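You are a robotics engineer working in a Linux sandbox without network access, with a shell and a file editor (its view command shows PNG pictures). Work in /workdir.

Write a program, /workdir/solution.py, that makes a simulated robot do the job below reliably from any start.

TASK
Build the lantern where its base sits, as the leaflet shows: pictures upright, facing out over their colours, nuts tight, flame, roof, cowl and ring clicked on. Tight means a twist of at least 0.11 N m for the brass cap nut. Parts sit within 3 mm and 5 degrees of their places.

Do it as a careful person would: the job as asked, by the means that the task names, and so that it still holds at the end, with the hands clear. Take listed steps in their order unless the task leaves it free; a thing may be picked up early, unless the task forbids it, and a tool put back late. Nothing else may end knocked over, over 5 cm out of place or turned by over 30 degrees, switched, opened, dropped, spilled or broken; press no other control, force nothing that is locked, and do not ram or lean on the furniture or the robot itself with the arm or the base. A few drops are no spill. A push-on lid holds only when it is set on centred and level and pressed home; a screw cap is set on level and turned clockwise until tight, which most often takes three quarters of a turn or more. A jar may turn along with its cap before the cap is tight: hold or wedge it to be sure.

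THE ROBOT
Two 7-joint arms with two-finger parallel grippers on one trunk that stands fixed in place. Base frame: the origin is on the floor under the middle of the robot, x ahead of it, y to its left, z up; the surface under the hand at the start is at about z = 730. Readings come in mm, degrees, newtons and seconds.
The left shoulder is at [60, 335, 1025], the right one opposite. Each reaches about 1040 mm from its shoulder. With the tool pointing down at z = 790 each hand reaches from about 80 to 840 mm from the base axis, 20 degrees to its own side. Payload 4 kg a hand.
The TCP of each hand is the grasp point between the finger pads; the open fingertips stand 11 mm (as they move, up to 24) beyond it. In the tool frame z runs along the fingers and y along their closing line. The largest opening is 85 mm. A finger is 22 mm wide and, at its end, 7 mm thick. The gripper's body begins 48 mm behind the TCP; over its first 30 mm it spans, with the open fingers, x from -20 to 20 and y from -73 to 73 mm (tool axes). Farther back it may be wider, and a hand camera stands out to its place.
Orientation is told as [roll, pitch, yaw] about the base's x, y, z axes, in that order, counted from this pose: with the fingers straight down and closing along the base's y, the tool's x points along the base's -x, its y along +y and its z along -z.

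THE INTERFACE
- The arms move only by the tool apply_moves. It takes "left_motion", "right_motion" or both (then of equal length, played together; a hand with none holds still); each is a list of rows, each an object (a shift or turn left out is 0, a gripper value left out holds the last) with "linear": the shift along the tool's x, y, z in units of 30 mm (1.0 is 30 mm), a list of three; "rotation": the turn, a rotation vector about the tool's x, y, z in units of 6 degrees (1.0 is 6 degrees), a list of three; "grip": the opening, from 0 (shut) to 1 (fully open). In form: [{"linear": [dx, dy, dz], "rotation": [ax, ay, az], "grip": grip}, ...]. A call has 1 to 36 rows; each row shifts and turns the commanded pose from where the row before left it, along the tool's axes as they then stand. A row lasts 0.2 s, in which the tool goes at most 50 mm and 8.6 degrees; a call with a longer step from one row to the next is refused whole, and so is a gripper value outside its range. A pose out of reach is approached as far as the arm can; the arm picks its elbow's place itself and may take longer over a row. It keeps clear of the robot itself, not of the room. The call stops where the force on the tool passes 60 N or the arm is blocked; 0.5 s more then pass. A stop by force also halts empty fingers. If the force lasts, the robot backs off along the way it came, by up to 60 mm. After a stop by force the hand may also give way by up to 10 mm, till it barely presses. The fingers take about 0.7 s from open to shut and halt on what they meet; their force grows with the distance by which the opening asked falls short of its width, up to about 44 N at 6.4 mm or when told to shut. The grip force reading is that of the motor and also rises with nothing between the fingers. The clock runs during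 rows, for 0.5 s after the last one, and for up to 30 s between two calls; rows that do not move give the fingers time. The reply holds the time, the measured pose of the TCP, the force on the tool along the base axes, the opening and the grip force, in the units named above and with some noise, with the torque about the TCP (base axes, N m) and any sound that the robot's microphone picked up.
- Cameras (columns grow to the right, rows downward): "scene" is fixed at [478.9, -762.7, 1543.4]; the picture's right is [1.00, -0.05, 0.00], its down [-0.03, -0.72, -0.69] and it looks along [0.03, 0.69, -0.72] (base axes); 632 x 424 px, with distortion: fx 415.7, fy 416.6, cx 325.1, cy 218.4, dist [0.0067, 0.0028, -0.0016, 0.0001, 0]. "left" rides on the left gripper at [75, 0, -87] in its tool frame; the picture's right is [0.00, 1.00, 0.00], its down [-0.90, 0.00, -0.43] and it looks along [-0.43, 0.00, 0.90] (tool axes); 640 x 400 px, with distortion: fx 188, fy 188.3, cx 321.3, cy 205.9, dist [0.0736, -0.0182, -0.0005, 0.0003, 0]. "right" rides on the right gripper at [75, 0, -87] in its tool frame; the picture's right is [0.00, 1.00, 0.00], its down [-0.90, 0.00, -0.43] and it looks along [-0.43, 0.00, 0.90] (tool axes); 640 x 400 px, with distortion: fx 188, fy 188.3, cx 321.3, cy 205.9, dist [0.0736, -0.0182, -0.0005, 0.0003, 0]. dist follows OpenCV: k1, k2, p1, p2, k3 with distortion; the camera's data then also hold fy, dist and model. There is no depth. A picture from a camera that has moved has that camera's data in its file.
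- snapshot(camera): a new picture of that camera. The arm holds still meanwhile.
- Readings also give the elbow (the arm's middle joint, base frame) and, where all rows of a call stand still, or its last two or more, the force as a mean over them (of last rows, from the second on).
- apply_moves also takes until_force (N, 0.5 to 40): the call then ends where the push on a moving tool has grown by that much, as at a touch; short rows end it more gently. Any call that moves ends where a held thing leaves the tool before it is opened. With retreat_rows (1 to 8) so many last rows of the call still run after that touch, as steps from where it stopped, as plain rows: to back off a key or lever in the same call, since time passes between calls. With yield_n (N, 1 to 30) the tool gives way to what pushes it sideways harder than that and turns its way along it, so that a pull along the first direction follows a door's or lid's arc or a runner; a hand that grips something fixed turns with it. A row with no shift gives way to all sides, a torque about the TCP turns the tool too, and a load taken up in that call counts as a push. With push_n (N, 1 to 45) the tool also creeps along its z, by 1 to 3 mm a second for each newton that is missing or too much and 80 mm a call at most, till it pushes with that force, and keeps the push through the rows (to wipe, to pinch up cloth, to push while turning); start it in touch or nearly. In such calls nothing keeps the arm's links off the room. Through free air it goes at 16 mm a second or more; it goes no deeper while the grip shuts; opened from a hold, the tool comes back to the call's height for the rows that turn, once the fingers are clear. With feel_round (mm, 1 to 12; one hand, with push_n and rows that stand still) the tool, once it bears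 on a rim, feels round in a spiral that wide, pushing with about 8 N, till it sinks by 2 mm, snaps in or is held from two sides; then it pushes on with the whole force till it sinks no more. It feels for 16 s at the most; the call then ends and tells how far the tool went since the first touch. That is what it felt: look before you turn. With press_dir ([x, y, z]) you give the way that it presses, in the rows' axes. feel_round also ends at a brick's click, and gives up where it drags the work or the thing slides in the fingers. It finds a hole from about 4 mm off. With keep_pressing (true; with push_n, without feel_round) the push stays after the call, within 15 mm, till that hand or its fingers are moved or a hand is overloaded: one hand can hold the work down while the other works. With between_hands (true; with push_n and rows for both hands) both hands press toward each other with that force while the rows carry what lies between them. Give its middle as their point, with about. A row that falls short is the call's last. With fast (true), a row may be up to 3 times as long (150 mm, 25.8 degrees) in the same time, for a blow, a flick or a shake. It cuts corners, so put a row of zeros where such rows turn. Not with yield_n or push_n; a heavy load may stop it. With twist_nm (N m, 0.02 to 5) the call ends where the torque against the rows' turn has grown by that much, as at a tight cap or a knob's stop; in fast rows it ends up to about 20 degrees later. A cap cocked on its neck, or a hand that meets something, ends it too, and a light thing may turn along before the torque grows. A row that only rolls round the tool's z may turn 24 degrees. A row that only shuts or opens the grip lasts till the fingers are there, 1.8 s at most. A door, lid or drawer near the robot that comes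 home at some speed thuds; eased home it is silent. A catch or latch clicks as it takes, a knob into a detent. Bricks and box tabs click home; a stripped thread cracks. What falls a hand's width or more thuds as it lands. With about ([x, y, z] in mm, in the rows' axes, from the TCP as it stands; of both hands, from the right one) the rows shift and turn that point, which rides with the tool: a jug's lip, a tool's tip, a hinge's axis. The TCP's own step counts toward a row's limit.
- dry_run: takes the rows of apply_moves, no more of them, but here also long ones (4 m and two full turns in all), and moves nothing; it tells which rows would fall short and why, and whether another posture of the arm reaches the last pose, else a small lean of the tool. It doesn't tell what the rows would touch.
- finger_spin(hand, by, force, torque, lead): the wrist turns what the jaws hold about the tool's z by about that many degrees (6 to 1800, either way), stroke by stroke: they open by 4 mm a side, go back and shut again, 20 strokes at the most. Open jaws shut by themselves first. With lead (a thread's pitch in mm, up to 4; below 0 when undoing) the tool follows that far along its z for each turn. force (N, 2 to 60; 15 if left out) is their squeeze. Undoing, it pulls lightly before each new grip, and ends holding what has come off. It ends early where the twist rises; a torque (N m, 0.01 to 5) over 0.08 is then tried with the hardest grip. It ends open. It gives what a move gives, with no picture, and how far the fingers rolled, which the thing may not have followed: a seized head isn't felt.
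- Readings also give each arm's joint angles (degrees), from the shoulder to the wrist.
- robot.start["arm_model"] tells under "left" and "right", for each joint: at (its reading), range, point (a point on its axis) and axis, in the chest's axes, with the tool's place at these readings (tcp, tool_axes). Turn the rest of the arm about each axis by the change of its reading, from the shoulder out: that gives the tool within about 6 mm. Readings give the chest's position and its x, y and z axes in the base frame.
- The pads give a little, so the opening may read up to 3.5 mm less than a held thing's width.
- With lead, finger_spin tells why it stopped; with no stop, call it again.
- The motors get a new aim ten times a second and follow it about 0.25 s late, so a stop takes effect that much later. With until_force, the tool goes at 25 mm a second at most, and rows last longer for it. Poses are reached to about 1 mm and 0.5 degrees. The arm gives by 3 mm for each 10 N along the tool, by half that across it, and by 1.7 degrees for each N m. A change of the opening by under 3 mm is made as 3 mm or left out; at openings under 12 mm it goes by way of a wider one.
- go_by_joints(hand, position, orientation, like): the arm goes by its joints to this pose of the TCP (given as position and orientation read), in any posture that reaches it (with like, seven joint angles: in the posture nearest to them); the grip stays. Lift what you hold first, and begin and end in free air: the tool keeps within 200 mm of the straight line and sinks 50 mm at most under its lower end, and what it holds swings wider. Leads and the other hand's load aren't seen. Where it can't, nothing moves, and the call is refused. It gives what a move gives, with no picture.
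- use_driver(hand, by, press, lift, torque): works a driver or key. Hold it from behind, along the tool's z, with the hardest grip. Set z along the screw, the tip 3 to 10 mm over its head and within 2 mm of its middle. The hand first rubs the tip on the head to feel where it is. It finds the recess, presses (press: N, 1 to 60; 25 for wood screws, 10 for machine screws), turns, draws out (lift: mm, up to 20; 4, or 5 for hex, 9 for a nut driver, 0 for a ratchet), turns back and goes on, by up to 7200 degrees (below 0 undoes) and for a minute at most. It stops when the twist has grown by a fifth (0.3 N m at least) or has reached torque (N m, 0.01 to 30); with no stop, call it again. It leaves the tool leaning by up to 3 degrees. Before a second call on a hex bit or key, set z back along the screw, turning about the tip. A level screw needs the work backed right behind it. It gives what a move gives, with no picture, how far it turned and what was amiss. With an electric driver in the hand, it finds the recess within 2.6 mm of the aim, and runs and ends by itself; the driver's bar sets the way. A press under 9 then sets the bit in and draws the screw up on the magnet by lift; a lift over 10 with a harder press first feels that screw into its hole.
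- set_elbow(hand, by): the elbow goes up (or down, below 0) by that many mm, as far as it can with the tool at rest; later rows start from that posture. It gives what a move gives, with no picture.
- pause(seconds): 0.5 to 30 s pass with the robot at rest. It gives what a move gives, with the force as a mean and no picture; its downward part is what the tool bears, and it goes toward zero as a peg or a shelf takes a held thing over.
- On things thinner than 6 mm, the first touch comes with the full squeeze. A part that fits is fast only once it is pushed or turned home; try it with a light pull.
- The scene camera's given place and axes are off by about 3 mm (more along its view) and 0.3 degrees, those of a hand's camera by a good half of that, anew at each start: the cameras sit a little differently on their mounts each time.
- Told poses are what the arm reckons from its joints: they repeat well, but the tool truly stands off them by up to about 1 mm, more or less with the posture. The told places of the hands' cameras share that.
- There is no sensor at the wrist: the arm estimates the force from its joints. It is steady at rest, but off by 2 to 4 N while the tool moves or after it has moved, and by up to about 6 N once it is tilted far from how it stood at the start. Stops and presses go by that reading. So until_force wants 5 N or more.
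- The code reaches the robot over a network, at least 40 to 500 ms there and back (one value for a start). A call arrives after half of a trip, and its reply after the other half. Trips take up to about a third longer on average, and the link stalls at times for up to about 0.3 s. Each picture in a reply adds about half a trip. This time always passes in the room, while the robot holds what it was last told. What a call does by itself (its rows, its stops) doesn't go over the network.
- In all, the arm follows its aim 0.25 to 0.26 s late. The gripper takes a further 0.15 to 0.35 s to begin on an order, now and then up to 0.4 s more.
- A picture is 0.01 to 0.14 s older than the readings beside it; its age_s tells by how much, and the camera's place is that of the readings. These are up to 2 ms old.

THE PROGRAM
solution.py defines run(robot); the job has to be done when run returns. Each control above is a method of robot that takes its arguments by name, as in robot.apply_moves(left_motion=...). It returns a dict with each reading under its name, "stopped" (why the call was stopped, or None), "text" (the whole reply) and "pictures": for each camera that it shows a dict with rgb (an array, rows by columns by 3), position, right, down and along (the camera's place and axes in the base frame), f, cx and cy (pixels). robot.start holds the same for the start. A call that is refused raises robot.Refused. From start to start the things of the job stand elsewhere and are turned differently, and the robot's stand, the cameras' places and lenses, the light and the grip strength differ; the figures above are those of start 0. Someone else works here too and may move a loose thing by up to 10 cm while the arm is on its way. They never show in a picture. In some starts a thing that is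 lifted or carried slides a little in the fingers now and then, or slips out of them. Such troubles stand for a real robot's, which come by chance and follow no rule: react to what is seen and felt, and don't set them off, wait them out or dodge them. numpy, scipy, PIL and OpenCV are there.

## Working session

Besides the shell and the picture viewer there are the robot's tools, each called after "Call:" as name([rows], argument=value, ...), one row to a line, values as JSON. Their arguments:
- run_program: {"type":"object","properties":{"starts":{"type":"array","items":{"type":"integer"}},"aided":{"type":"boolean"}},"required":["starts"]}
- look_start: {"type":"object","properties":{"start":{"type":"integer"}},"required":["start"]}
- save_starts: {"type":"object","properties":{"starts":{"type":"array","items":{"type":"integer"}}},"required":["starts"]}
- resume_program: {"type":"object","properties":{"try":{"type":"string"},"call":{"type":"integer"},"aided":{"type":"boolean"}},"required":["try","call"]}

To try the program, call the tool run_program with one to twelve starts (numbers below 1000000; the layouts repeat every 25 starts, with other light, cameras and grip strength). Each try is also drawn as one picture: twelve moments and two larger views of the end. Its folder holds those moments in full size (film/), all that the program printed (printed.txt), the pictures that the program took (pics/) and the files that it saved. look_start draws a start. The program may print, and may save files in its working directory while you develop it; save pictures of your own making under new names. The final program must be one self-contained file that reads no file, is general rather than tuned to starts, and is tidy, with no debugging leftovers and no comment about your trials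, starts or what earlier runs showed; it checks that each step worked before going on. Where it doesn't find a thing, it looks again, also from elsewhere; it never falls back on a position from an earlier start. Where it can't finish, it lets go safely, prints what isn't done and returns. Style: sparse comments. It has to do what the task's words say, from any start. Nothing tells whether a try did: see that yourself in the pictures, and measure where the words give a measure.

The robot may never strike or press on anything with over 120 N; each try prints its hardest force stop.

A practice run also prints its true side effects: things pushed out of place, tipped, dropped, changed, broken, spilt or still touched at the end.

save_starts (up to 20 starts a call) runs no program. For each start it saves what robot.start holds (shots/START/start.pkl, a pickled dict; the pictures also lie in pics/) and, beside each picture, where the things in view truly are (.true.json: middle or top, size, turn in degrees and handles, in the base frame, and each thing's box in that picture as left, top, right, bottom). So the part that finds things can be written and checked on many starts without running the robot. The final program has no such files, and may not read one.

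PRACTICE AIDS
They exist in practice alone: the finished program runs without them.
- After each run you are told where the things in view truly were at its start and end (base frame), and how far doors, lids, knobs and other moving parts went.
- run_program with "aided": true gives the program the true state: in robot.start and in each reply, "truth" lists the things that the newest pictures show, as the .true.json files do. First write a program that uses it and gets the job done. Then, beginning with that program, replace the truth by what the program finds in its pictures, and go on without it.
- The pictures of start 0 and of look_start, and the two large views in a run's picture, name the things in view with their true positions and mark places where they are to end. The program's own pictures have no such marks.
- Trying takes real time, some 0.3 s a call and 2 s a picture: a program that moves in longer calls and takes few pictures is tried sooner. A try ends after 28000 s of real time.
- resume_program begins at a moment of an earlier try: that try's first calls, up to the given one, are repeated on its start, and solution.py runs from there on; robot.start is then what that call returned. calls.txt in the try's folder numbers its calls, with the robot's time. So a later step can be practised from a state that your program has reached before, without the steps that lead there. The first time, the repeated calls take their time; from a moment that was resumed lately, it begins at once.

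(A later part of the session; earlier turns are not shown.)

```bash
cd /workdir && wc -l src/*.py dev/log.py && cat src/a_geometry.py src/b_hand.py src/c_parts.py
```

```text
  274 src/a_geometry.py
   50 src/b_hand.py
  139 src/c_parts.py
  199 src/d_view.py
  244 src/e_find.py
  205 src/f_arm.py
  223 src/g_plan.py
  424 src/h_build.py
  120 dev/log.py
 1878 total
"""Builds the printed lantern with two arms and their hand cameras. Units: mm, degrees, N."""
import functools
import itertools
import re

import cv2
import numpy as np
from scipy import ndimage
from scipy.spatial import cKDTree
from scipy.spatial.transform import Rotation

X, Y, Z = np.eye(3)
norm = np.linalg.norm


# ---------------------------------------------------------------- poses

def turn(vector):
    """Pose of a rotation given as a rotation vector in degrees."""
    pose = np.eye(4)
    pose[:3, :3] = cv2.Rodrigues(np.radians(np.asarray(vector, float)))[0]
    return pose


def shift(*vector):
    pose = np.eye(4)
    pose[:3, 3] = np.ravel(vector)
    return pose


def inverse(pose):
    result = np.eye(4)
    result[:3, :3] = pose[:3, :3].T
    result[:3, 3] = -pose[:3, 3] @ pose[:3, :3]
    return result


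def carry(pose, points):
    return np.asarray(points, float) @ pose[:3, :3].T + pose[:3, 3]


def local(pose, points):
    return (np.asarray(points, float) - pose[:3, 3]) @ pose[:3, :3]


def coordinates(pose, points):
    """Local x, y and z of many points, as three rows."""
    return pose[:3, :3].T @ points.T - (pose[:3, 3] @ pose[:3, :3])[:, None]


def rotation_vector(pose):
    return np.degrees(Rotation.from_matrix(pose[:3, :3]).as_rotvec())


def nudge(step):
    return shift(step[:3]) @ turn(step[3:])


def apart(a, b):
    """Distance and angle between two poses."""
    cosine = (np.sum(a[:3, :3] * b[:3, :3]) - 1) / 2
    return norm(a[:3, 3] - b[:3, 3]), np.degrees(np.arccos(np.clip(cosine, -1, 1)))


def unit(vector):
    return vector / np.maximum(norm(vector, axis=-1, keepdims=True), 1e-9)


def angle(a, b):
    return np.degrees(np.arccos(np.clip(unit(a) @ unit(b), -1, 1)))


def swing(a, b):
    """Rotation vector of the shortest turn from direction a to direction b."""
    axis = np.cross(a, b)
    if norm(axis) < 1e-9:
        axis = np.cross(a, X if abs(unit(a)[0]) < 0.9 else Y)
    return unit(axis) * angle(a, b)


def bearing(vector):
    return np.degrees(np.arctan2(vector[1], vector[0]))


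def towards(degrees):
    return np.array([np.cos(np.radians(degrees)), np.sin(np.radians(degrees)), 0.0])


def spaced(a, b, step):
    """Middles of equal pieces, about `step` long, of the stretch from a to b."""
    a, b = np.asarray(a, float), np.asarray(b, float)
    count = max(1, int(round(norm(b - a) / step)))
    return a + np.multiply.outer((np.arange(count) + 0.5) / count, b - a)


# ---------------------------------------------------------------- shapes

def join(pieces):
    pieces = [(np.zeros((0, 3)), np.zeros((0, 3)))] + list(pieces)
    return np.vstack([p for p, _ in pieces]), np.vstack([t for _, t in pieces])


def line(a, b, step=2.5):
    """Points and tangents along a straight edge."""
    points = spaced(a, b, step)
    return points, np.tile(unit(np.subtract(b, a)), (len(points), 1))


def circle(radius, centre, step=2.5):
    arcs = np.linspace(0, 2 * np.pi, 4 * max(3, int(np.pi * radius / step / 2)), endpoint=False)
    cos, sin = np.cos(arcs), np.sin(arcs)
    return radius * np.c_[cos, sin, 0 * cos] + centre, np.c_[-sin, cos, 0 * cos]


class Box:
    def __init__(self, low, high, pose=np.eye(4)):
        self.half = np.abs(np.subtract(high, low)) / 2
        self.pose = pose @ shift(np.add(low, high) / 2)
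        self.hulls = [carry(self.pose, list(itertools.product(*zip(-self.half, self.half))))]

    def distance(self, points):
        beyond = np.abs(coordinates(self.pose, points)) - self.half[:, None]
        return norm(np.maximum(beyond, 0), axis=0) + np.minimum(beyond.max(0), 0)

    def contour(self, eye):
        edges = []
        for axis, a, b in itertools.product(range(3), (-1, 1), (-1, 1)):
            ends = [carry(self.pose, np.roll([end, a, b], axis) * self.half) for end in (-1, 1)]
            edges.append(line(*ends, 4))
        return join(edges)

    def surface(self, step):
        ticks = [np.linspace(-h, h, int(np.ceil(2 * h / step)) + 1) for h in self.half]
        grid = np.stack(np.meshgrid(*ticks), -1).reshape(-1, 3)
        return carry(self.pose, grid[(np.abs(grid) > self.half - 1e-6).any(1)])


class Drum(Box):
    """The cylinder about z that fills a box, for quick distances."""

    def distance(self, points):
        x, y, z = coordinates(self.pose, points)
        return np.maximum(np.hypot(x, y) - self.half[0], np.abs(z) - self.half[2])


class Lathe:
    """Solid of revolution about z with a closed, counter-clockwise (radius, height) profile."""

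    def __init__(self, profile, pose=np.eye(4), smooth=()):
        self.corners, self.pose, self.smooth = np.array(profile, float), pose, smooth
        self.sides = [(a, b) for a, b in zip(self.corners, np.roll(self.corners, -1, 0)) if a[0] + b[0] > 0]
        self.hulls = [carry(pose, join(circle(r, z * Z, 6) for r, z in side)[0])
                      for side in self.sides if side[1][1] > side[0][1]]

    def distance(self, points):
        x, y, z = coordinates(self.pose, points)
        r = np.hypot(x, y)
        nearest, inside = np.full(r.shape, np.inf), np.zeros(r.shape, bool)
        for a, b in self.sides:
            (dr, dz), pr, pz = b - a, r - a[0], z - a[1]
            along = np.clip((pr * dr + pz * dz) / (dr * dr + dz * dz), 0, 1)
            nearest = np.minimum(nearest, np.hypot(pr - along * dr, pz - along * dz))
            if dz:
                inside ^= ((a[1] > z) != (b[1] > z)) & (pr < pz * dr / dz)
        return np.where(inside, -nearest, nearest)

    def contour(self, eye):
        eye = local(self.pose, eye)
        reach, facing = max(np.hypot(*eye[:2]), 1e-6), bearing(eye)
        slopes = np.roll(self.corners, -1, 0) - self.corners
        edges = []
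        for i, (r, z) in enumerate(self.corners):
            if r:
                points, tangents = circle(r, z * Z, 2)
                out = points[:, :2] @ eye[:2] / r - r
                before, after = (dz * out > dr * (eye[2] - z) for dr, dz in slopes[[i - 1, i]])
                shows = before ^ after if i in self.smooth else before | after
                edges.append((points[shows], tangents[shows]))
        for a, b in self.sides:
            dr, dz = b - a
            grazing = (a[0] + dr / dz * (eye[2] - a[1])) / reach if dz else np.inf
            if abs(grazing) < 1:
                for sign in (-1, 1):
                    out = towards(facing + sign * np.degrees(np.arccos(grazing)))
                    edges.append(line(a[0] * out + a[1] * Z, b[0] * out + b[1] * Z, 1.8))
        points, tangents = join(edges)
        return carry(self.pose, points), tangents @ self.pose[:3, :3].T

    def surface(self, step):
        rings = [c for a, b in self.sides for c in np.linspace(a, b, int(norm(b - a) / step) + 1, endpoint=False)]
        return carry(self.pose, join(circle(r, z * Z, step) for r, z in rings + [self.corners[-1]])[0])


class Plate(Box):
    """Box with a round hole along z."""

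    def __init__(self, low, high, hole):
        super().__init__(low, high)
        self.hole = hole

    def distance(self, points):
        return np.maximum(super().distance(points), self.hole - np.hypot(*coordinates(self.pose, points)[:2]))

    def rims(self, step):
        return [circle(self.hole, self.pose[:3, 3] + side * self.half[2] * Z, step) for side in (-1, 1)]

    def contour(self, eye):
        return join([super().contour(eye)] + self.rims(4))

    def surface(self, step):
        points = super().surface(step)
        return np.vstack([points[self.distance(points) < 0.01], join(self.rims(step))[0]])


class Hoop:
    """Round wire bent to a circle about z."""

    def __init__(self, radius, wire, pose):
        self.radius, self.wire, self.pose = radius, wire, pose
        cuts = [carry(pose, [(radius + wire * r) * towards(a) + wire * z * Z for r, z, _ in circle(1, 0 * Z)[0][::2]])
                for a in range(0, 361, 15)]
        self.hulls = [np.vstack(pair) for pair in zip(cuts, cuts[1:])]

    def distance(self, points):
        x, y, z = coordinates(self.pose, points)
        return np.hypot(np.hypot(x, y) - self.radius, z) - self.wire

    def contour(self, eye):
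        core, tangents = circle(self.radius, 0 * Z)
        core, tangents = carry(self.pose, core), tangents @ self.pose[:3, :3].T
        out = self.wire * unit(np.cross(tangents, core - eye))
        return join([(core + out, tangents), (core - out, tangents)])

    def surface(self, step):
        return np.vstack([hull[:len(hull) // 2] for hull in self.hulls])


class Shape:
    """Union of solids, with further edges that show on their faces."""

    def __init__(self, *solids, marks=()):
        self.solids, self.marks = solids, join(marks)
        self.hulls = [hull for solid in solids for hull in solid.hulls]
        self.corners = np.vstack(self.hulls)
        self.half = np.ptp(self.corners, axis=0) / 2
        self.centre = self.corners.min(0) + self.half
        self.radius = norm(self.corners - self.centre, axis=1).max()

    def distance(self, points):
        return np.min([solid.distance(points) for solid in self.solids], 0)

    def contour(self, eye):
        return join([solid.contour(eye) for solid in self.solids] + [self.marks])

    def points(self):
        return np.vstack([solid.surface(5 if self.radius < 150 else 14) for solid in self.solids])

    def hides(self, eye, points, margin):
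        """Which sight lines from the points to the eye come nearer to the shape than `margin`."""
        span, ways = norm(eye - points, axis=1), unit(eye - points)
        closest = np.sum((self.centre - points) * ways, 1)
        miss = norm(points + closest[:, None] * ways - self.centre, axis=1)
        chord = np.sqrt(np.maximum((self.radius + 3) ** 2 - miss ** 2, 0))
        gone, end = np.maximum(closest - chord, 1.0), np.minimum(closest + chord, span)
        hidden = np.zeros(len(points), bool)
        for _ in range(60):
            live = np.flatnonzero(~hidden & (gone < end))
            if not len(live):
                break
            room = self.distance(points[live] + gone[live, None] * ways[live]) - margin
            hidden[live] = room < 0
            gone[live] += np.maximum(room, 0.6 + 0.03 * gone[live])
        return hidden


# ---------------------------------------------------------------- the hand

FULL_GAP = 85.0
CAMERA_AT = np.array([75.0, 0.0, -87.0])
DOWN = np.diag([-1.0, 1.0, -1.0, 1.0])
PAD_EDGES = join(line(np.multiply(a, (1, side, 1)), np.multiply(b, (1, side, 1)), step) for side in (-1, 1)
                 for a, b, step in [((-11, 42.6, -20), (-11, 42.6, 5), 3), ((-8, 42.6, 11), (7, 42.6, 11), 3),
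                                    ((8.5, 44.5, 10), (8.5, 48, 10), 0.5)])


def fingertip(gap):
    """How far the fingertips stand beyond the TCP at this opening."""
    return np.sqrt(57.15 ** 2 - (gap / 2 - 4.9) ** 2) - 33.0


def link(a, b, half_width, half_thickness):
    dy, dz = np.subtract(b, a)
    pose = shift(0, *a) @ turn(X * np.degrees(np.arctan2(-dy, dz)))
    return Box((-half_width, -half_thickness, -4), (half_width, half_thickness, np.hypot(dy, dz) + 4.5), pose)


@functools.lru_cache(None)
def finger_shape(gap):
    tip, half = fingertip(gap), gap / 2
    closing = np.radians(41.1) - np.arcsin((half - 4.9) / 57.15)
    knee = np.array([30.6 + 31.7 * np.cos(closing - 0.12), -83.5 + 31.7 * np.sin(closing - 0.12)])
    solids = [Box((-16, -20, -70), (16, 20, -48)), Box((-21, -40, -100), (21, 40, -58))]
    for s in (-1, 1):
        solids += [Box((-11, s * half, tip - 38), (11, s * (half + 7.5), tip)),
                   Box((-7.5, s * (half + 2), tip - 45), (7.5, s * (half + 13.5), tip - 8)),
                   link((s * (half + 8), tip - 45), (s * (half + 25), tip - 51), 13.5, 6.5),
                   link((s * 13, -77), (s * (half + 7.8), tip - 45), 19.5, 6.5),
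                   link(knee * (s, 1), (s * (half + 25), tip - 51), 13.5, 6.5),
                   link((s * 30.6, -83.5), knee * (s, 1), 13.5, 7)]
    return Shape(*solids)


WRIST_BOXES = (Drum((-42, -42, -160), (42, 42, -98)),
               Drum((-46, -46, -350), (46, 46, -160)),
               Box((-60, -18, -125), (-36, 18, -84)),
               Box((40, -47, -192), (86, 47, -133)),
               Box((35, -12, -122), (70, 12, -100)),
               Box((-18, -18, -30), (18, 18, 1), shift(CAMERA_AT) @ turn(-25.5 * Y)))


@functools.lru_cache(None)
def hand_shape(gap):
    return Shape(*finger_shape(gap).solids, *WRIST_BOXES)


# ---------------------------------------------------------------- the kit
# Places are told from the middle of the base's top, with x towards the blue mark.

QUARTERS = [turn(90 * k * Z) for k in range(4)]
TABLE, BOARD = -29.0, -20.0
BOARD_LOW, BOARD_HIGH = np.array([-200.0, -370.0]), np.array([140.0, 370.0])
ROD, ROD_TOP, THREAD, PITCH = 55.0, 136.5, 5.3, 0.8
CORNERS = [(ROD, -ROD), (ROD, ROD), (-ROD, -ROD), (-ROD, ROD)]


def fourfold(edges):
    points, tangents = join(edges)
    return [(carry(quarter, points), carry(quarter, tangents)) for quarter in QUARTERS]


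def outline(corners, step):
    return [line(a, b, step) for a, b in zip(corners, corners[1:])]


def cylinder(radius, low, high, x=0, y=0):
    return Lathe([(0, low), (radius, low), (radius, high), (0, high)], shift(x, y, 0))


class Pinch:
    """Where the fingers find a part `width` wide: along the `span` of each stance's z, every `spin` degrees."""

    def __init__(self, width, span, spin=10, stances=(np.eye(4),), clearance=1.4):
        self.width, self.span, self.stances, self.clearance = width, span, stances, clearance
        self.spins = np.array([turn(degrees * Z) for degrees in range(0, 360, spin)])


class Kind(Shape):
    """A sort of part with its foot at z = 0. It looks the same `folds` times about z and can rest at the `tilts`."""

    def __init__(self, *solids, colour, pinch, tilts, folds=36, pinches_lying=(), plain=(), marks=()):
        super().__init__(*solids, *plain, marks=marks)
        self.colour, self.coloured, self.tilts, self.folds = colour, Shape(*solids), tilts, folds
        self.pinch, self.pinches_lying, self.foot = pinch, pinches_lying or [pinch], self.hulls[0][:, 1].max()
        self.repeats = [turn(360 / folds * k * Z) for k in range(folds)]


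CUP = Kind(Lathe([(0, 0), (24, 0), (24, 23), (19.5, 23), (19.5, 4), (0, 4)]),
           colour='brass', pinch=Pinch(48, (0, 23)), tilts=(0, 90, 180))
BODY = Kind(Lathe([(0, 0), (19, 0), (19, 40), (13.3, 40), (13.3, 4), (0, 4)]),
            colour='cream', pinch=Pinch(38, (0, 40)), tilts=(0, 90, 180))
BATTERY = Kind(cylinder(13, 0, 34.5), plain=[cylinder(13, 34.5, 48.5), cylinder(4, 48, 50)],
               colour='blue', pinch=Pinch(26, (0, 48.5)), tilts=(0, 90))
FLAME = Kind(Lathe([(13.3, 0), (19, 0), (19, 23), (0, 23), (0, 17), (13.3, 17)]),
             plain=[Lathe([(0, 22), (3.2, 22), (3.2, 26), (5.7, 32), (0.6, 47), (0, 47)], smooth=(2, 3, 4))],
             colour='cream', pinch=Pinch(38, (0, 23)), tilts=(0, 90, 128))
POST = Kind(Box((-10, -10, 0), (10, 10, 126)),
            marks=[circle(3.1, 126 * Z)] + fourfold(
                outline([(10, 2.3, 126), (6, 2.3, 126), (6, -2.3, 126), (10, -2.3, 126)], 2)
                + [line((10, y, 0), (10, y, 126), 6) for y in (-2.3, 2.3)]),
            colour='wood', pinch=Pinch(20, (100, 126), 90), tilts=(0, 90), folds=4)
PANEL = Kind(Box((-48, -1.5, 0), (48, 1.5, 116)), colour='cream', tilts=(0,), folds=1,
             pinch=Pinch(3, (86, 116), 180, [shift(x * X) for x in (0, -10, 10, -20, 20)]))
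FRAME = Kind(Plate((-68, -68, 0), (68, 68, 8), 42), marks=fourfold([circle(3.5, (ROD, ROD, 8))]),
             colour='teal', pinch=Pinch(27, (0, 8), 90, [shift(y * Y) for y in (-54.5, 54.5)]), tilts=(0,), folds=4)
NUT = Kind(Lathe([(2.7, 0), (10.4, 0), (10.4, 13.2), (8.7, 17.3), (5.2, 19.1), (0, 19.7), (0, 11), (2.7, 11)],
                 smooth=(3, 4)),
           colour='brass', pinch=Pinch(20.8, (0, 13)), tilts=(0, 90, 180))
ROOF = Kind(Lathe([(0, 0), (41.5, 0), (41.5, 7.5), (52, 7.5), (52, 10), (19, 39.5), (19, 61), (12, 61), (12, 68.5),
                   (0, 68.5)]),
            colour='copper', pinch=Pinch(38, (40, 61)), tilts=(0, 123))
COWL = Kind(Lathe([(12.3, 0), (25, 0), (25, 10), (19.4, 15.5), (9, 19.5), (0, 20), (0, 8), (12.3, 8)], smooth=(3, 4)),
            plain=[cylinder(3.2, 19, 28)], colour='teal', pinch=Pinch(50, (0, 10)), tilts=(0, 141))
RING = Kind(Lathe([(3.4, 0), (8.9, 0), (8.9, 15), (0, 15), (0, 9), (3.4, 9)]),
            Hoop(17.8, 2.1, shift(34 * Z) @ turn(90 * X)), colour='brass', tilts=(0, 100), folds=2,
            pinch=Pinch(4.4, (17, 54), 180),
            pinches_lying=[Pinch(40.4, (29, 37), 180, [turn(90 * Z)], -0.5), Pinch(17.8, (0, 15)),
                           Pinch(54.6, (-3, 3), 180, [shift(26 * Z) @ turn(100 * X) @ turn(90 * Y) @ flip
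                                                      for flip in QUARTERS[::2]], -1)])

BASE = Shape(Box((-74, -74, BOARD), (74, 74, -8)), Plate((-74, -74, -12), (74, 74, 0), 24.5))
BASE_BORDERS = join(fourfold([line((59.9, -28, 0.65), (59.9, 28, 0.65), 4)]
                             + [line((63, y, 0.65), (69, y, 0.65), 2) for y in (-31.55, 31.55)]))
BASE_EDGES = join(fourfold([line((74, 38 * s, 0), (74, 70 * s, 0), 4) for s in (-1, 1)]))
RODS = [Shape(cylinder(2.5, -8, ROD_TOP, x, y)) for x, y in CORNERS]
RACKS = [shift(x, y, BOARD) @ turn(90 * Z) for x in (-100, 5) for y in (190, 305)]
PEGS = [(100, y) for y in (155, 215, 275, 335)]
JIG = ([BASE, *RODS, Shape(cylinder(3, BOARD, BOARD + 9, -35, -135))]
       + [Shape(cylinder(2.6, BOARD, BOARD + 36, x, y)) for x, y in PEGS]
       + [Shape(Box((74, -30, BOARD), (83, 30, -8), quarter)) for quarter in QUARTERS]
       + [Shape(Box((x - 6, -370, BOARD), (x + 6, -200, -8))) for x in (30, 80)]
       + [Shape(*(Box((-40, 2.5 * side, 0), (40, 14 * side, 18), rack) for side in (-1, 1))) for rack in RACKS])
MARKS = ('blue', 'magenta', 'green', 'orange')


class Thing:
    def __init__(self, shape, pose=None):
        self.shape, self.pose = shape, pose

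    @property
    def centre(self):
        return carry(self.pose, self.shape.centre)

    def hides(self, eye, points, margin):
        return self.shape.hides(local(self.pose, eye), local(self.pose, points), margin)


class Part(Thing):
    """It first meets its mates `entry` above its seat, and ends with its lowest `sunk` out of the fingers' reach.

    A part that clicks has a `knob`: its width, and the height of the shoulder under it that the fingertips press on.
    """

    def __init__(self, name, kind, seat, entry, sunk=0, mates=(), knob=None, stand=None, mark=None):
        super().__init__(kind, stand)
        self.name, self.seat, self.entry, self.sunk = name, seat, entry, sunk
        self.mates, self.knob, self.mark = list(mates), knob, mark
        self.certain = stand is not None
        self.placed = self.done = False
        self.origin, self.detours = None, 0


def leaflet(site):
    """The parts in the order of the leaflet's steps."""
    def at(*place):
        return site @ shift(*place)

    cup = Part('candle cup', CUP, at(0, 0, -8), 8, sunk=8)
    body = Part('candle body', BODY, at(0, 0, -4), 19, sunk=19, mates=[cup])
    battery = Part('battery', BATTERY, at(0, 0, 0), 36, sunk=36, mates=[body])
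    flame = Part('flame top', FLAME, at(0, 0, 36), 14, mates=[battery, body], knob=(11.4, 23))
    posts = [Part('post', POST, at(*corner, -8), ROD_TOP + 8, stand=at(*peg, BOARD)) for corner, peg in zip(CORNERS, PEGS)]
    panels = []
    for picture, mark in ('flower', 'magenta'), ('wave', 'blue'), ('sun', 'orange'), ('leaf', 'green'):
        seat = site @ QUARTERS[MARKS.index(mark)] @ shift(ROD * X) @ turn(-90 * Z)
        beside = [post for post in posts if apart(post.seat, seat)[0] < 70]
        panels.append(Part(picture + ' panel', PANEL, seat, 118, mates=beside, mark=mark))
    frame = Part('top frame', FRAME, at(0, 0, 118), ROD_TOP - 118, sunk=-11, stand=at(55, -285, -8))
    nuts = [Part('cap nut', NUT, at(x, y, 126 + THREAD), ROD_TOP - 126 - THREAD, sunk=-4) for x, y in CORNERS]
    roof = Part('roof', ROOF, at(0, 0, 118.5), 7.5, mates=[frame], knob=(24, 61))
    cowl = Part('cowl', COWL, at(0, 0, 179.5), 7.5, mates=[roof], knob=(6.4, 20))
    ring = Part('ring', RING, at(0, 0, 199.5) @ turn(90 * Z), 8, mates=[cowl], knob=(4.4, 15))
    return [cup, body, battery, flame, *posts, *panels, frame, *nuts, roof, cowl, ring]
```

```bash
cd /workdir && cat src/d_view.py src/e_find.py
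```

```text
# ---------------------------------------------------------------- pictures

class View:
    """A picture and the place of its camera; a hand's calibration applies to all its pictures."""

    def __init__(self, picture, arm=None):
        self.rgb, self.arm = picture['rgb'].astype(np.float32), arm
        self.focal = np.array([picture['f'], picture.get('fy', picture['f'])])
        self.middle = np.array([picture['cx'], picture['cy']])
        self.distortion = picture.get('dist', np.zeros(5))
        self.told = shift(picture['position'])
        self.told[:3, :3] = np.transpose([picture['right'], picture['down'], picture['along']])
        self.offset = np.zeros(3)
        self.free = np.ones(self.rgb.shape[:2], np.float32)
        if arm:
            self.on_tool = inverse(arm.pose) @ shift(arm.bias) @ self.told
            self.free -= self.silhouette([Thing(finger_shape(round(arm.gap)), arm.pose)], 3)

    @property
    def pose(self):
        return shift(self.arm.bias + self.offset) @ self.told @ self.arm.mount if self.arm else self.told

    @property
    def eye(self):
        return self.pose[:3, 3]

    def tint(self):
        """Logarithms of red over green, of green over blue and of green."""
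        red, green, blue = cv2.split(np.log(cv2.GaussianBlur(self.rgb, (0, 0), 0.7) + 4))
        return np.dstack([red - green, green - blue, green])

    def project(self, points, pose=None):
        points = local(self.pose if pose is None else pose, points)
        x, y = np.moveaxis(points[..., :2] / np.maximum(points[..., 2:], 1.0), -1, 0)
        k1, k2, p1, p2, k3 = self.distortion
        r = np.minimum(x * x + y * y, 3.6)
        scale = 1 + r * (k1 + r * (k2 + r * k3)) + 2 * (p1 * np.clip(y, -2, 2) + p2 * np.clip(x, -2, 2))
        return np.stack([x * scale + p2 * r, y * scale + p1 * r], -1) * self.focal + self.middle

    def scale(self, point):
        """Pixels to a millimetre at a point."""
        return self.focal[0] / max(local(self.pose, point)[2], 30)

    def shows(self, points):
        return sample(self.free, self.project(points)) > 0.99

    def silhouette(self, things, grow):
        hulls = [self.project(carry(thing.pose, hull)) for thing in things for hull in thing.shape.hulls]
        return cv2.dilate(fill(hulls, self.rgb.shape[:2]), np.ones((2 * grow + 1,) * 2, np.uint8))


def sample(image, pixels, method=cv2.INTER_LINEAR):
    grid = np.clip(pixels, -9, 9999).astype(np.float32).reshape(len(pixels), -1, 2)
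    return cv2.remap(image, grid, None, method).reshape(pixels.shape[:-1] + image.shape[2:])


def fill(hulls, size):
    mask = np.zeros(size, np.float32)
    for hull in hulls:
        corners = np.round(np.clip(hull, -9999, 9999) * 8).astype(np.int32)
        cv2.fillConvexPoly(mask, cv2.convexHull(corners), 1.0, shift=3)
    return mask


def plane(low, high, step, height):
    """Grid of points on a level plane, with x along its rows."""
    x, y = np.meshgrid(*(np.arange(a, b + step / 2, step) for a, b in zip(low, high)))
    return np.stack([x, y, np.full(x.shape, float(height))], -1)


# ---------------------------------------------------------------- fitting edges

def steps(profiles):
    return norm(ndimage.gaussian_filter1d(profiles, 1.5, axis=1, order=1), axis=2) * 2


def ridges(profiles):
    return -ndimage.gaussian_filter1d(profiles.min(2), 2, axis=1, order=2) * 4


def search(view, pixels, tangents, reach, response):
    """Offset across each edge point to the likeliest edge within reach, and that edge's strength."""
    normals = tangents[:, ::-1] * (-1, 1)
    offsets = np.arange(-np.ceil(reach) - 3, np.ceil(reach) + 3.1, 0.5)
    across = pixels[:, None] + offsets[:, None] * normals[:, None]
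    strength = response(sum(sample(view.rgb, across + k * tangents[:, None], cv2.INTER_CUBIC) for k in (-1, 0, 1)) / 3)
    left, here, right = strength[:, :-2], strength[:, 1:-1], strength[:, 2:]
    found = offsets[1:-1] + 0.25 * (left - right) / np.minimum(left - 2 * here + right, -1e-6)
    peaks = np.where((here >= left) & (here > right) & (here > 2.5) & (np.abs(found) <= reach), here, 0)
    best = np.arange(len(pixels)), np.argmax(np.sqrt(peaks) / (1 + (found / reach) ** 2), axis=1)
    return normals, np.where(peaks[best] > 0, found[best], 0), peaks[best]


def solve_edges(tracks, spread, reaches, trust):
    """Parameters that lay the tracked edges on those pictured, and how well the pictures bear them out.

    A track holds a view, points, tangents, a response, the pixels to a millimetre
    and a function from the parameters and points to pixels.
    """
    values, prior = np.zeros(len(spread)), np.diag(np.square(1 / np.asarray(spread, float)))
    support = [0.0]
    for reach in reaches:
        hessian, gradient, support = prior.copy(), -prior @ values, []
        for view, points, tangents, response, scale, project in tracks:
            pixels, span = project(values, points), max(1.5, reach * scale)
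            along = unit(project(values, points + 0.1 * tangents) - pixels)
            normals, misses, strengths = search(view, pixels, along, span, response)
            slopes = np.transpose([np.sum((project(values + step, points) - pixels) * normals, 1) / 0.01
                                   for step in 0.01 * np.eye(len(values))])
            clear = strengths / (strengths + 4)
            weights = clear / (1 + (3.5 * misses / span) ** 2) * trust / max(len(points), 40)
            hessian += slopes.T @ (slopes * weights[:, None])
            gradient += slopes.T @ (misses * weights)
            support += list(clear / (1 + (misses / max(0.6, 0.4 * scale)) ** 2))
        values += np.linalg.solve(hessian, gradient)
    return values, np.sum(support) / (len(support) + 10)


def unscreened(view, points, screens):
    shown = view.shows(points)
    for screen in screens:
        shown[shown] = ~screen.hides(view.eye, points[shown], 0.3)
    return shown


def visible_edges(view, shape, pose, others=()):
    eye = local(pose, view.eye)
    points, tangents = shape.contour(eye)
    shown = unscreened(view, carry(pose, points), others) & (shape.distance(points) > -0.2)
    shown[shown] = ~shape.hides(eye, points[shown], -0.15)
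    return points[shown], tangents[shown]


def fit(shape, pose, views, spread, reach=3.0, frame=None, others=()):
    """Refines a pose by the shape's edges; `spread` is its doubt along and about the axes of `frame`."""
    frame = shift(carry(pose, shape.centre)) if frame is None else frame
    start = inverse(frame) @ pose

    def moved(values):
        return frame @ nudge(values) @ start

    tracks = []
    for view in views:
        points, tangents = visible_edges(view, shape, pose, others)
        if len(points) > 5:
            tracks.append((view, points, tangents, steps, view.scale(carry(pose, points.mean(0))),
                           lambda values, points, view=view: view.project(carry(moved(values), points))))
    values, support = solve_edges(tracks, spread, np.geomspace(reach, 0.8, 7), 100)
    return moved(values), support


def colouring(kind, pose, views, others):
    """How far the pixels that the part would cover at this pose have its colour."""
    points = carry(pose, kind.coloured.points[::1 + len(kind.coloured.points) // 150])
    tints = [sample(view.tint, view.project(points))[unscreened(view, points, others)] - view.arm.grey for view in views]
    return np.sum(np.minimum(likeness(kind.colour, np.vstack(tints)), 1)) / (sum(map(len, tints)) + 1)


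def fit_held(kind, pose, views, pads, others):
    """Pose of a held part: where it was taken, unless the views show that it has slid between the pads."""
    def rated(guess, spread):
        fitted, support = fit(kind, guess, views, spread, 4, pads, others)
        return fitted, support + 0.3 * colouring(kind, fitted, views, others), support

    best, score, support = rated(pose, (1, 0.3, 0.3, 0.2, 0.4, 0.3))
    bar = score + 0.1
    for _ in range(3):
        tilts = [(0, y, 0) for y in (0, -4, 4, -8, 8)] + [(x, y, 0) for x in (-3, 3) for y in (-4, 0, 4) if support < 0.4]
        guesses = [shift(-drop * Z) @ pads @ turn(tilt) @ inverse(pads) @ best for drop in (-5, 0, 4, 9, 14) for tilt in tilts]
        pose, score, support = max((rated(guess, (2, 0.3, 3, 0.4, 3, 0.4)) for guess in guesses), key=lambda result: result[1])
        if score < bar:
            break
        best, bar = pose, score + 0.02
    return best


def calibrate(views, site):
    """Mount error of a hand's camera and the base's pose as that hand finds it."""
    on_tool = np.mean([view.on_tool for view in views], 0)

    def placed(values):
        return shift(values[6:9]) @ site @ turn(values[9] * Z)

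    tracks = []
    for view in views:
        tracks.append((view, *PAD_EDGES, steps, 1.2,
                       lambda values, points, view=view: view.project(points, on_tool @ nudge(values[:6]))))
        for (points, tangents), response in (BASE_BORDERS, ridges), (BASE_EDGES, steps):
            shown = view.shows(carry(site, points))
            if shown.any():
                tracks.append((view, points[shown], tangents[shown], response, view.scale(site[:3, 3]),
                               lambda values, points, view=view:
                               view.project(carry(placed(values), points), view.told @ nudge(values[:6]))))
    spread, reaches = [2, 2, 3, 0.2, 0.2, 0.2, 9, 9, 9, 5], [7, 6, 6, 5, 5, 4, 3, 2, 1, 1, 1]
    values, support = solve_edges(tracks, spread, reaches, 100)
    return nudge(values[:6]), placed(values), support


# ---------------------------------------------------------------- finding things

PAPER_TINT = (0, 0.07, 0)


def ramp(values, low, high):
    return np.clip((values - low) / (high - low), 0, 1)


def likeness(colour, tint):
    """How much each pixel looks like a colour, from its tint against the board's grey."""
    red, yellow, light = np.moveaxis(tint, -1, 0)
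    return {'brass': lambda: ramp(yellow, 0.3, 0.6) * ramp(yellow - 1.3 * red, 0, 0.15),
            'copper': lambda: ramp(red, 0.3, 0.45) * ramp(yellow, 0.1, 0.3) * ramp(1.5 * red - yellow, 0, 0.15),
            'cream': lambda: (2 * ramp(yellow + 0.3 * red + 0.15 * np.clip(light, -0.5, 0.2), 0, 0.2)
                              * ramp(-yellow, -0.55, -0.35)),
            'wood': lambda: ramp(yellow, 0.15, 0.3) * ramp(red, 0.1, 0.2),
            'teal': lambda: ramp(-red, 0.15, 0.4) * ramp(-np.abs(yellow), -0.35, -0.2),
            'blue': lambda: ramp(-yellow, 0.1, 0.35) * ramp(-red, -0.3, -0.1),
            'magenta': lambda: ramp(red, 0.2, 0.5) * ramp(-yellow, 0, 0.25),
            'green': lambda: ramp(-red, 0.05, 0.25) * ramp(yellow, 0.15, 0.35),
            'orange': lambda: ramp(red, 0.15, 0.35) * ramp(yellow, 0.45, 0.7)}[colour]().astype(np.float32)


def correlate(image, template):
    return cv2.matchTemplate(image, template, cv2.TM_CCORR)


def peak(scores):
    return np.unravel_index(np.argmax(scores), scores.shape)


def find_base(views, height):
    """Rough pose of the base from the four coloured marks round its teal top, or None."""
    step, best = 3.0, (0.4, None)
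    grid = plane((300, -650), (1000, 650), step, height)
    around = plane((-84, -84), (84, 84), step, 0)
    for view in views:
        tint, seen = sample(view.tint, view.project(grid)), view.shows(grid)
        if seen.sum() < 2000:
            continue
        tint -= np.median(tint[seen], 0)
        layers = [likeness(colour, tint) * seen for colour in MARKS + ('teal',)]
        for yaw in range(0, 360, 3):
            areas = [(np.abs(local(turn(yaw * Z) @ quarter, around) - 66 * X) < (5, 30, 1)).all(2) for quarter in QUARTERS]
            areas.append(norm(around, axis=2) < 56)
            scores = sum(correlate(layer, np.float32(area / area.sum())) for layer, area in zip(layers, areas)) / 5
            scores *= 1 if view.arm else 0.7
            if scores.max() > best[0]:
                best = scores.max(), shift(grid[peak(scores)] + (84, 84, 0)) @ turn(yaw * Z)
    return best[1]


class Patch:
    """A view laid flat on a level grid, without the pixels that known things explain."""

    def __init__(self, view, grid, known):
        self.view, self.grid, self.step = view, grid, grid[0, 1, 0] - grid[0, 0, 0]
        pixels = view.project(grid)
        self.tint = sample(view.tint, pixels) - np.float32(view.arm.grey)
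        self.valid = np.float32(sample(view.free * (1 - view.silhouette(known, 1)), pixels) > 0.99)
        along_y, along_x = np.gradient(cv2.GaussianBlur(self.tint, (0, 0), 0.8) * np.float32((2, 2.5, 1)), axis=(0, 1))
        xx, xy, yy = (np.sum(a * b, 2) for a, b in [(along_x, along_x), (along_x, along_y), (along_y, along_y)])
        power = xx + yy
        self.grain = np.dstack([xx - yy, 2 * xy]) * (self.valid / (cv2.dilate(power, None) + 0.0006))[..., None]

    def flatten(self, points):
        eye, origin = self.view.eye, self.grid[0, 0]
        flat = eye + (points - eye) * (origin[2] - eye[2]) / np.minimum(points[:, 2:] - eye[2], -1)
        return (flat - origin)[:, :2] / self.step

    def contrast(self, colour, inside, band):
        """For each shift: the colour inside an outline less that round it, and the share of it in sight."""
        layer = likeness(colour, self.tint) * self.valid
        shares = [correlate(self.valid, area / (area.sum() + 1)) for area in (inside, band)]
        means = [correlate(layer, area / (area.sum() + 1)) / (share + 0.02) for area, share in zip((inside, band), shares)]
        share = np.maximum(shares[0] * shares[1], 0)
        return np.tanh(means[0] - means[1]) * share, share

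    def match(self, kind, pose, play):
        """How well the part at this pose explains the patch, for each shift by up to `play` cells."""
        size = np.subtract(self.valid.shape, 2 * play)
        whole, inside = (fill([self.flatten(carry(pose, hull)) - play for hull in shape.hulls], size)
                         for shape in (kind, kind.coloured))
        contrast, share = self.contrast(kind.colour, inside, cv2.dilate(whole, None, iterations=3) - whole)
        points, tangents = visible_edges(self.view, kind, pose)
        cells = self.flatten(carry(pose, points))
        x, y = unit(self.flatten(carry(pose, points + tangents)) - cells).T
        columns, rows = np.clip(np.round(cells - play), 0, size[::-1] - 1).astype(int).T
        template = np.zeros((*size, 2), np.float32)
        template[rows, columns] = np.c_[y * y - x * x, -2 * x * y]
        edges = correlate(self.grain, template) / (norm(template, axis=2).sum() + 15)
        return contrast + 2 * edges * np.sqrt(share), share


def disc(radius, size):
    return np.float32(norm(plane((-size, -size), (size, size), 1, 0), axis=2) <= radius)


def pooled(results):
    scores, shares = np.sum(results, 0)
    return scores / (shares + 0.25)


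class Scene:
    """What is known to stand where."""

    def __init__(self, site):
        self.site = site
        self.jig = [Thing(shape, site) for shape in JIG]
        self.parts = leaflet(site)
        self.depth = BOARD_HIGH[0] + 30

    def known(self, without=None, near=None, within=0):
        things = self.jig + [part for part in self.parts if part is not without and part.pose is not None]
        return [t for t in things if near is None or norm(t.centre - near) < within + t.shape.radius]

    def floor(self, points, grow=0):
        x, y, _ = np.moveaxis(local(self.site, points), -1, 0)
        low, high = BOARD_LOW - grow, BOARD_HIGH + grow
        on_board = (x > low[0]) & (x < high[0]) & (y > low[1]) & (y < high[1])
        return self.site[2, 3] + np.where(np.maximum(abs(x), abs(y)) < 74, 0, np.where(on_board, BOARD, TABLE))

    def laid(self, kind, attitude, spot, floor=None):
        """Pose of a part with its middle over the spot, lowered till it touches."""
        pose = shift(spot) @ attitude @ shift(-kind.centre)
        points = carry(pose, kind.points)
        return shift(np.max((self.floor(points) if floor is None else floor) - points[:, 2]) * Z) @ pose

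    def sightings(self, kind, views, count):
        """Spots where the views agree on a blob of the part's colour and size."""
        step, found = 3.0, []
        low, high = self.site[:2, 3] + (-290, -620), self.site[:2, 3] + (260, 500)
        radius = kind.foot / step
        size = int(radius) + 7
        inside, band = disc(0.8 * radius, size), disc(size, size) - disc(1.2 * radius + 1, size)
        for height in TABLE, BOARD:
            grid = plane(low, high, step, self.site[2, 3] + height + min(kind.foot, 12))
            scores = pooled([Patch(view, grid, self.known()).contrast(kind.colour, inside, band) for view in views])
            tops = (scores == cv2.dilate(scores, np.ones((7, 7)))) & (scores > 0.12)
            found += zip(scores[tops], grid[size:-size, size:-size][tops])
        spots = []
        for _, spot in sorted(found, key=lambda sighting: -sighting[0]):
            if all(norm((spot - other)[:2]) > 15 for other in spots):
                spots.append(spot)
        return spots[:count]

    def recognise(self, part, views, spot, thorough=False):
        """Best score and pose for the part lying about at the spot; if thorough, it may lean on something."""
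        kind, step = part.shape, 0.8 if part.shape is NUT else 1.3
        floors, play = set(self.floor(circle(kind.radius + 3, spot)[0])), int(max(16, kind.radius - kind.foot) / step)
        stances = list(itertools.product(kind.tilts, floors)) + [(tilt, None) for tilt in range(22, 170, 22) if thorough]
        if part.pose is not None and part.pose[2, 2] > 0.99 and min(abs(part.pose[2, 3] - f) for f in floors) > 2:
            stances.append((0, part.pose[2, 3]))
        half = step * (play + int(1.7 * kind.radius / step) + 6)
        known = self.known(part, spot, 250)
        patches = [Patch(view, plane(spot[:2] - half, spot[:2] + half, step, spot[2]), known) for view in views]
        guesses = []
        for tilt, floor in stances:
            tried = []
            for yaw in range(0, 360 if tilt % 180 else 360 // kind.folds, 24 if not floor else 15 if kind.radius < 30 else 8):
                pose = self.laid(kind, turn(yaw * Z) @ turn(tilt * X), spot, floor)
                scores = pooled([patch.match(kind, pose, play) for patch in patches])
                row, column = np.subtract(peak(scores), play)
                tried.append((scores.max(), bool(floor), shift(step * column, step * row, 0) @ pose))
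            guesses += [b for a, b, c in zip(tried[-1:] + tried, tried, tried[1:] + tried) if b[0] >= max(a[0], c[0])]
        results = []
        for _, resting, pose in sorted(guesses, key=lambda guess: -guess[0] - 0.15 * guess[1])[:10 if thorough else 4]:
            for steady in {resting, len(floors) == 1 and not thorough}:
                spread = (3, 3, 0.4, 0.7, 0.7, 10) if steady else (3, 3, 3, 10, 10, 10)
                refined = pose
                for reach in (3, 1.5) if steady else (4, 3, 1.5):
                    refined, support = fit(kind, refined, views, spread, reach, others=known)
                score = pooled([patch.match(kind, refined, 1) for patch in patches]).max()
                overturned = refined[2, 2] < -0.7 and kind in (CUP, BODY)
                results.append((score / 4 + support / 2 + 0.03 * steady - 0.15 * overturned, refined))
        return max(results, key=lambda result: result[0])

    def clearest(self, views, spot, count):
        probes, known = circle(14, spot, 9)[0], self.known(None, spot, 250)

        def worth(view):
            unhidden = view.shows(probes) & (sample(view.silhouette(known, 0), view.project(probes)) < 0.5)
            return np.mean(unhidden) ** 2 / norm(view.eye - spot)
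        return sorted(views, key=worth)[-count:]

    def discover(self, parts, views):
        """Gives the parts, all of one kind and unplaced, the likeliest poses that the views offer."""
        kind, results = parts[0].shape, []

        def free(spot, poses):
            return all(norm((carry(pose, kind.centre) - spot)[:2]) > kind.radius + 3 for pose in poses)

        for spot in self.sightings(kind, views, len(parts) + 7):
            certain = [pose for score, pose in results if score > 0.6]
            if len(certain) < len(parts) and free(spot, certain):
                results.append(self.recognise(parts[0], self.clearest(views, spot, 3), spot))
        chosen = []
        for score, pose in sorted(results, key=lambda result: -result[0]):
            if score > 0.42 and free(carry(pose, kind.centre), chosen):
                chosen.append(pose)
        for part, pose in zip(parts, chosen):
            part.pose = pose
            self.depth = max(self.depth, local(self.site, part.centre)[0] + kind.radius + 20)

    def sort_panels(self, views):
        """Tells by their colours which panel stands in which rack and which way it faces, and whether that is plain."""
        panels = [part for part in self.parts if part.mark]
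        screens = [Thing(PANEL, rack) for rack in RACKS]
        face = carry(turn(90 * X), plane((-42, 24), (42, 112), 4, -1.8).reshape(-1, 3))
        evidence = {}
        for (index, rack), flip in itertools.product(enumerate(RACKS), QUARTERS[::2]):
            points, tints = carry(self.site @ rack @ flip, face), [np.zeros((200, 3))]
            for view in views:
                eye, flat = local(self.site, view.eye), local(self.site, points)
                if unit(local(rack @ flip, eye) - PANEL.centre)[1] > 0.2:
                    shown = view.shows(points) & ~np.any([screen.hides(eye, flat, -0.1) for screen in screens], 0)
                    tints.append(sample(view.tint, view.project(points))[shown] - view.arm.grey - PAPER_TINT)
            for panel in panels:
                amount = likeness(panel.mark, np.vstack(tints)).mean()
                if amount >= evidence.get((panel, index), (0,))[0]:
                    evidence[panel, index] = amount, self.site @ rack @ flip
        order = max(itertools.permutations(range(4)), key=lambda order: sum(evidence[k][0] for k in zip(panels, order)))
        for panel, index in zip(panels, order):
            amount, panel.pose = evidence[panel, index]
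            panel.certain = amount > 0.012
        return all(panel.certain for panel in panels)

    def anchor(self, view, mates, screens):
        """Takes the arm's small error out of a view, by the base, its rods and the mates."""
        screens = [thing for thing in screens if thing.shape is not BASE]
        edges = []
        for (points, tangents), response in (BASE_BORDERS, ridges), (BASE_EDGES, steps):
            shown = unscreened(view, carry(self.site, points), screens)
            edges.append((self.site, points[shown], tangents[shown], response))
        for thing in mates + [thing for thing in self.jig if thing.shape in RODS]:
            others = [screen for screen in screens if screen is not thing]
            edges.append((thing.pose, *visible_edges(view, thing.shape, thing.pose, others), steps))
        tracks = [(view, carry(pose, points), tangents @ pose[:3, :3].T, response, view.scale(carry(pose, points.mean(0))),
                   lambda values, points: view.project(points - values))
                  for pose, points, tangents, response in edges if len(points) > 5]
        view.offset = solve_edges(tracks, [0.6] * 3, [2.5, 2, 1.5, 1, 1], 60)[0]
```

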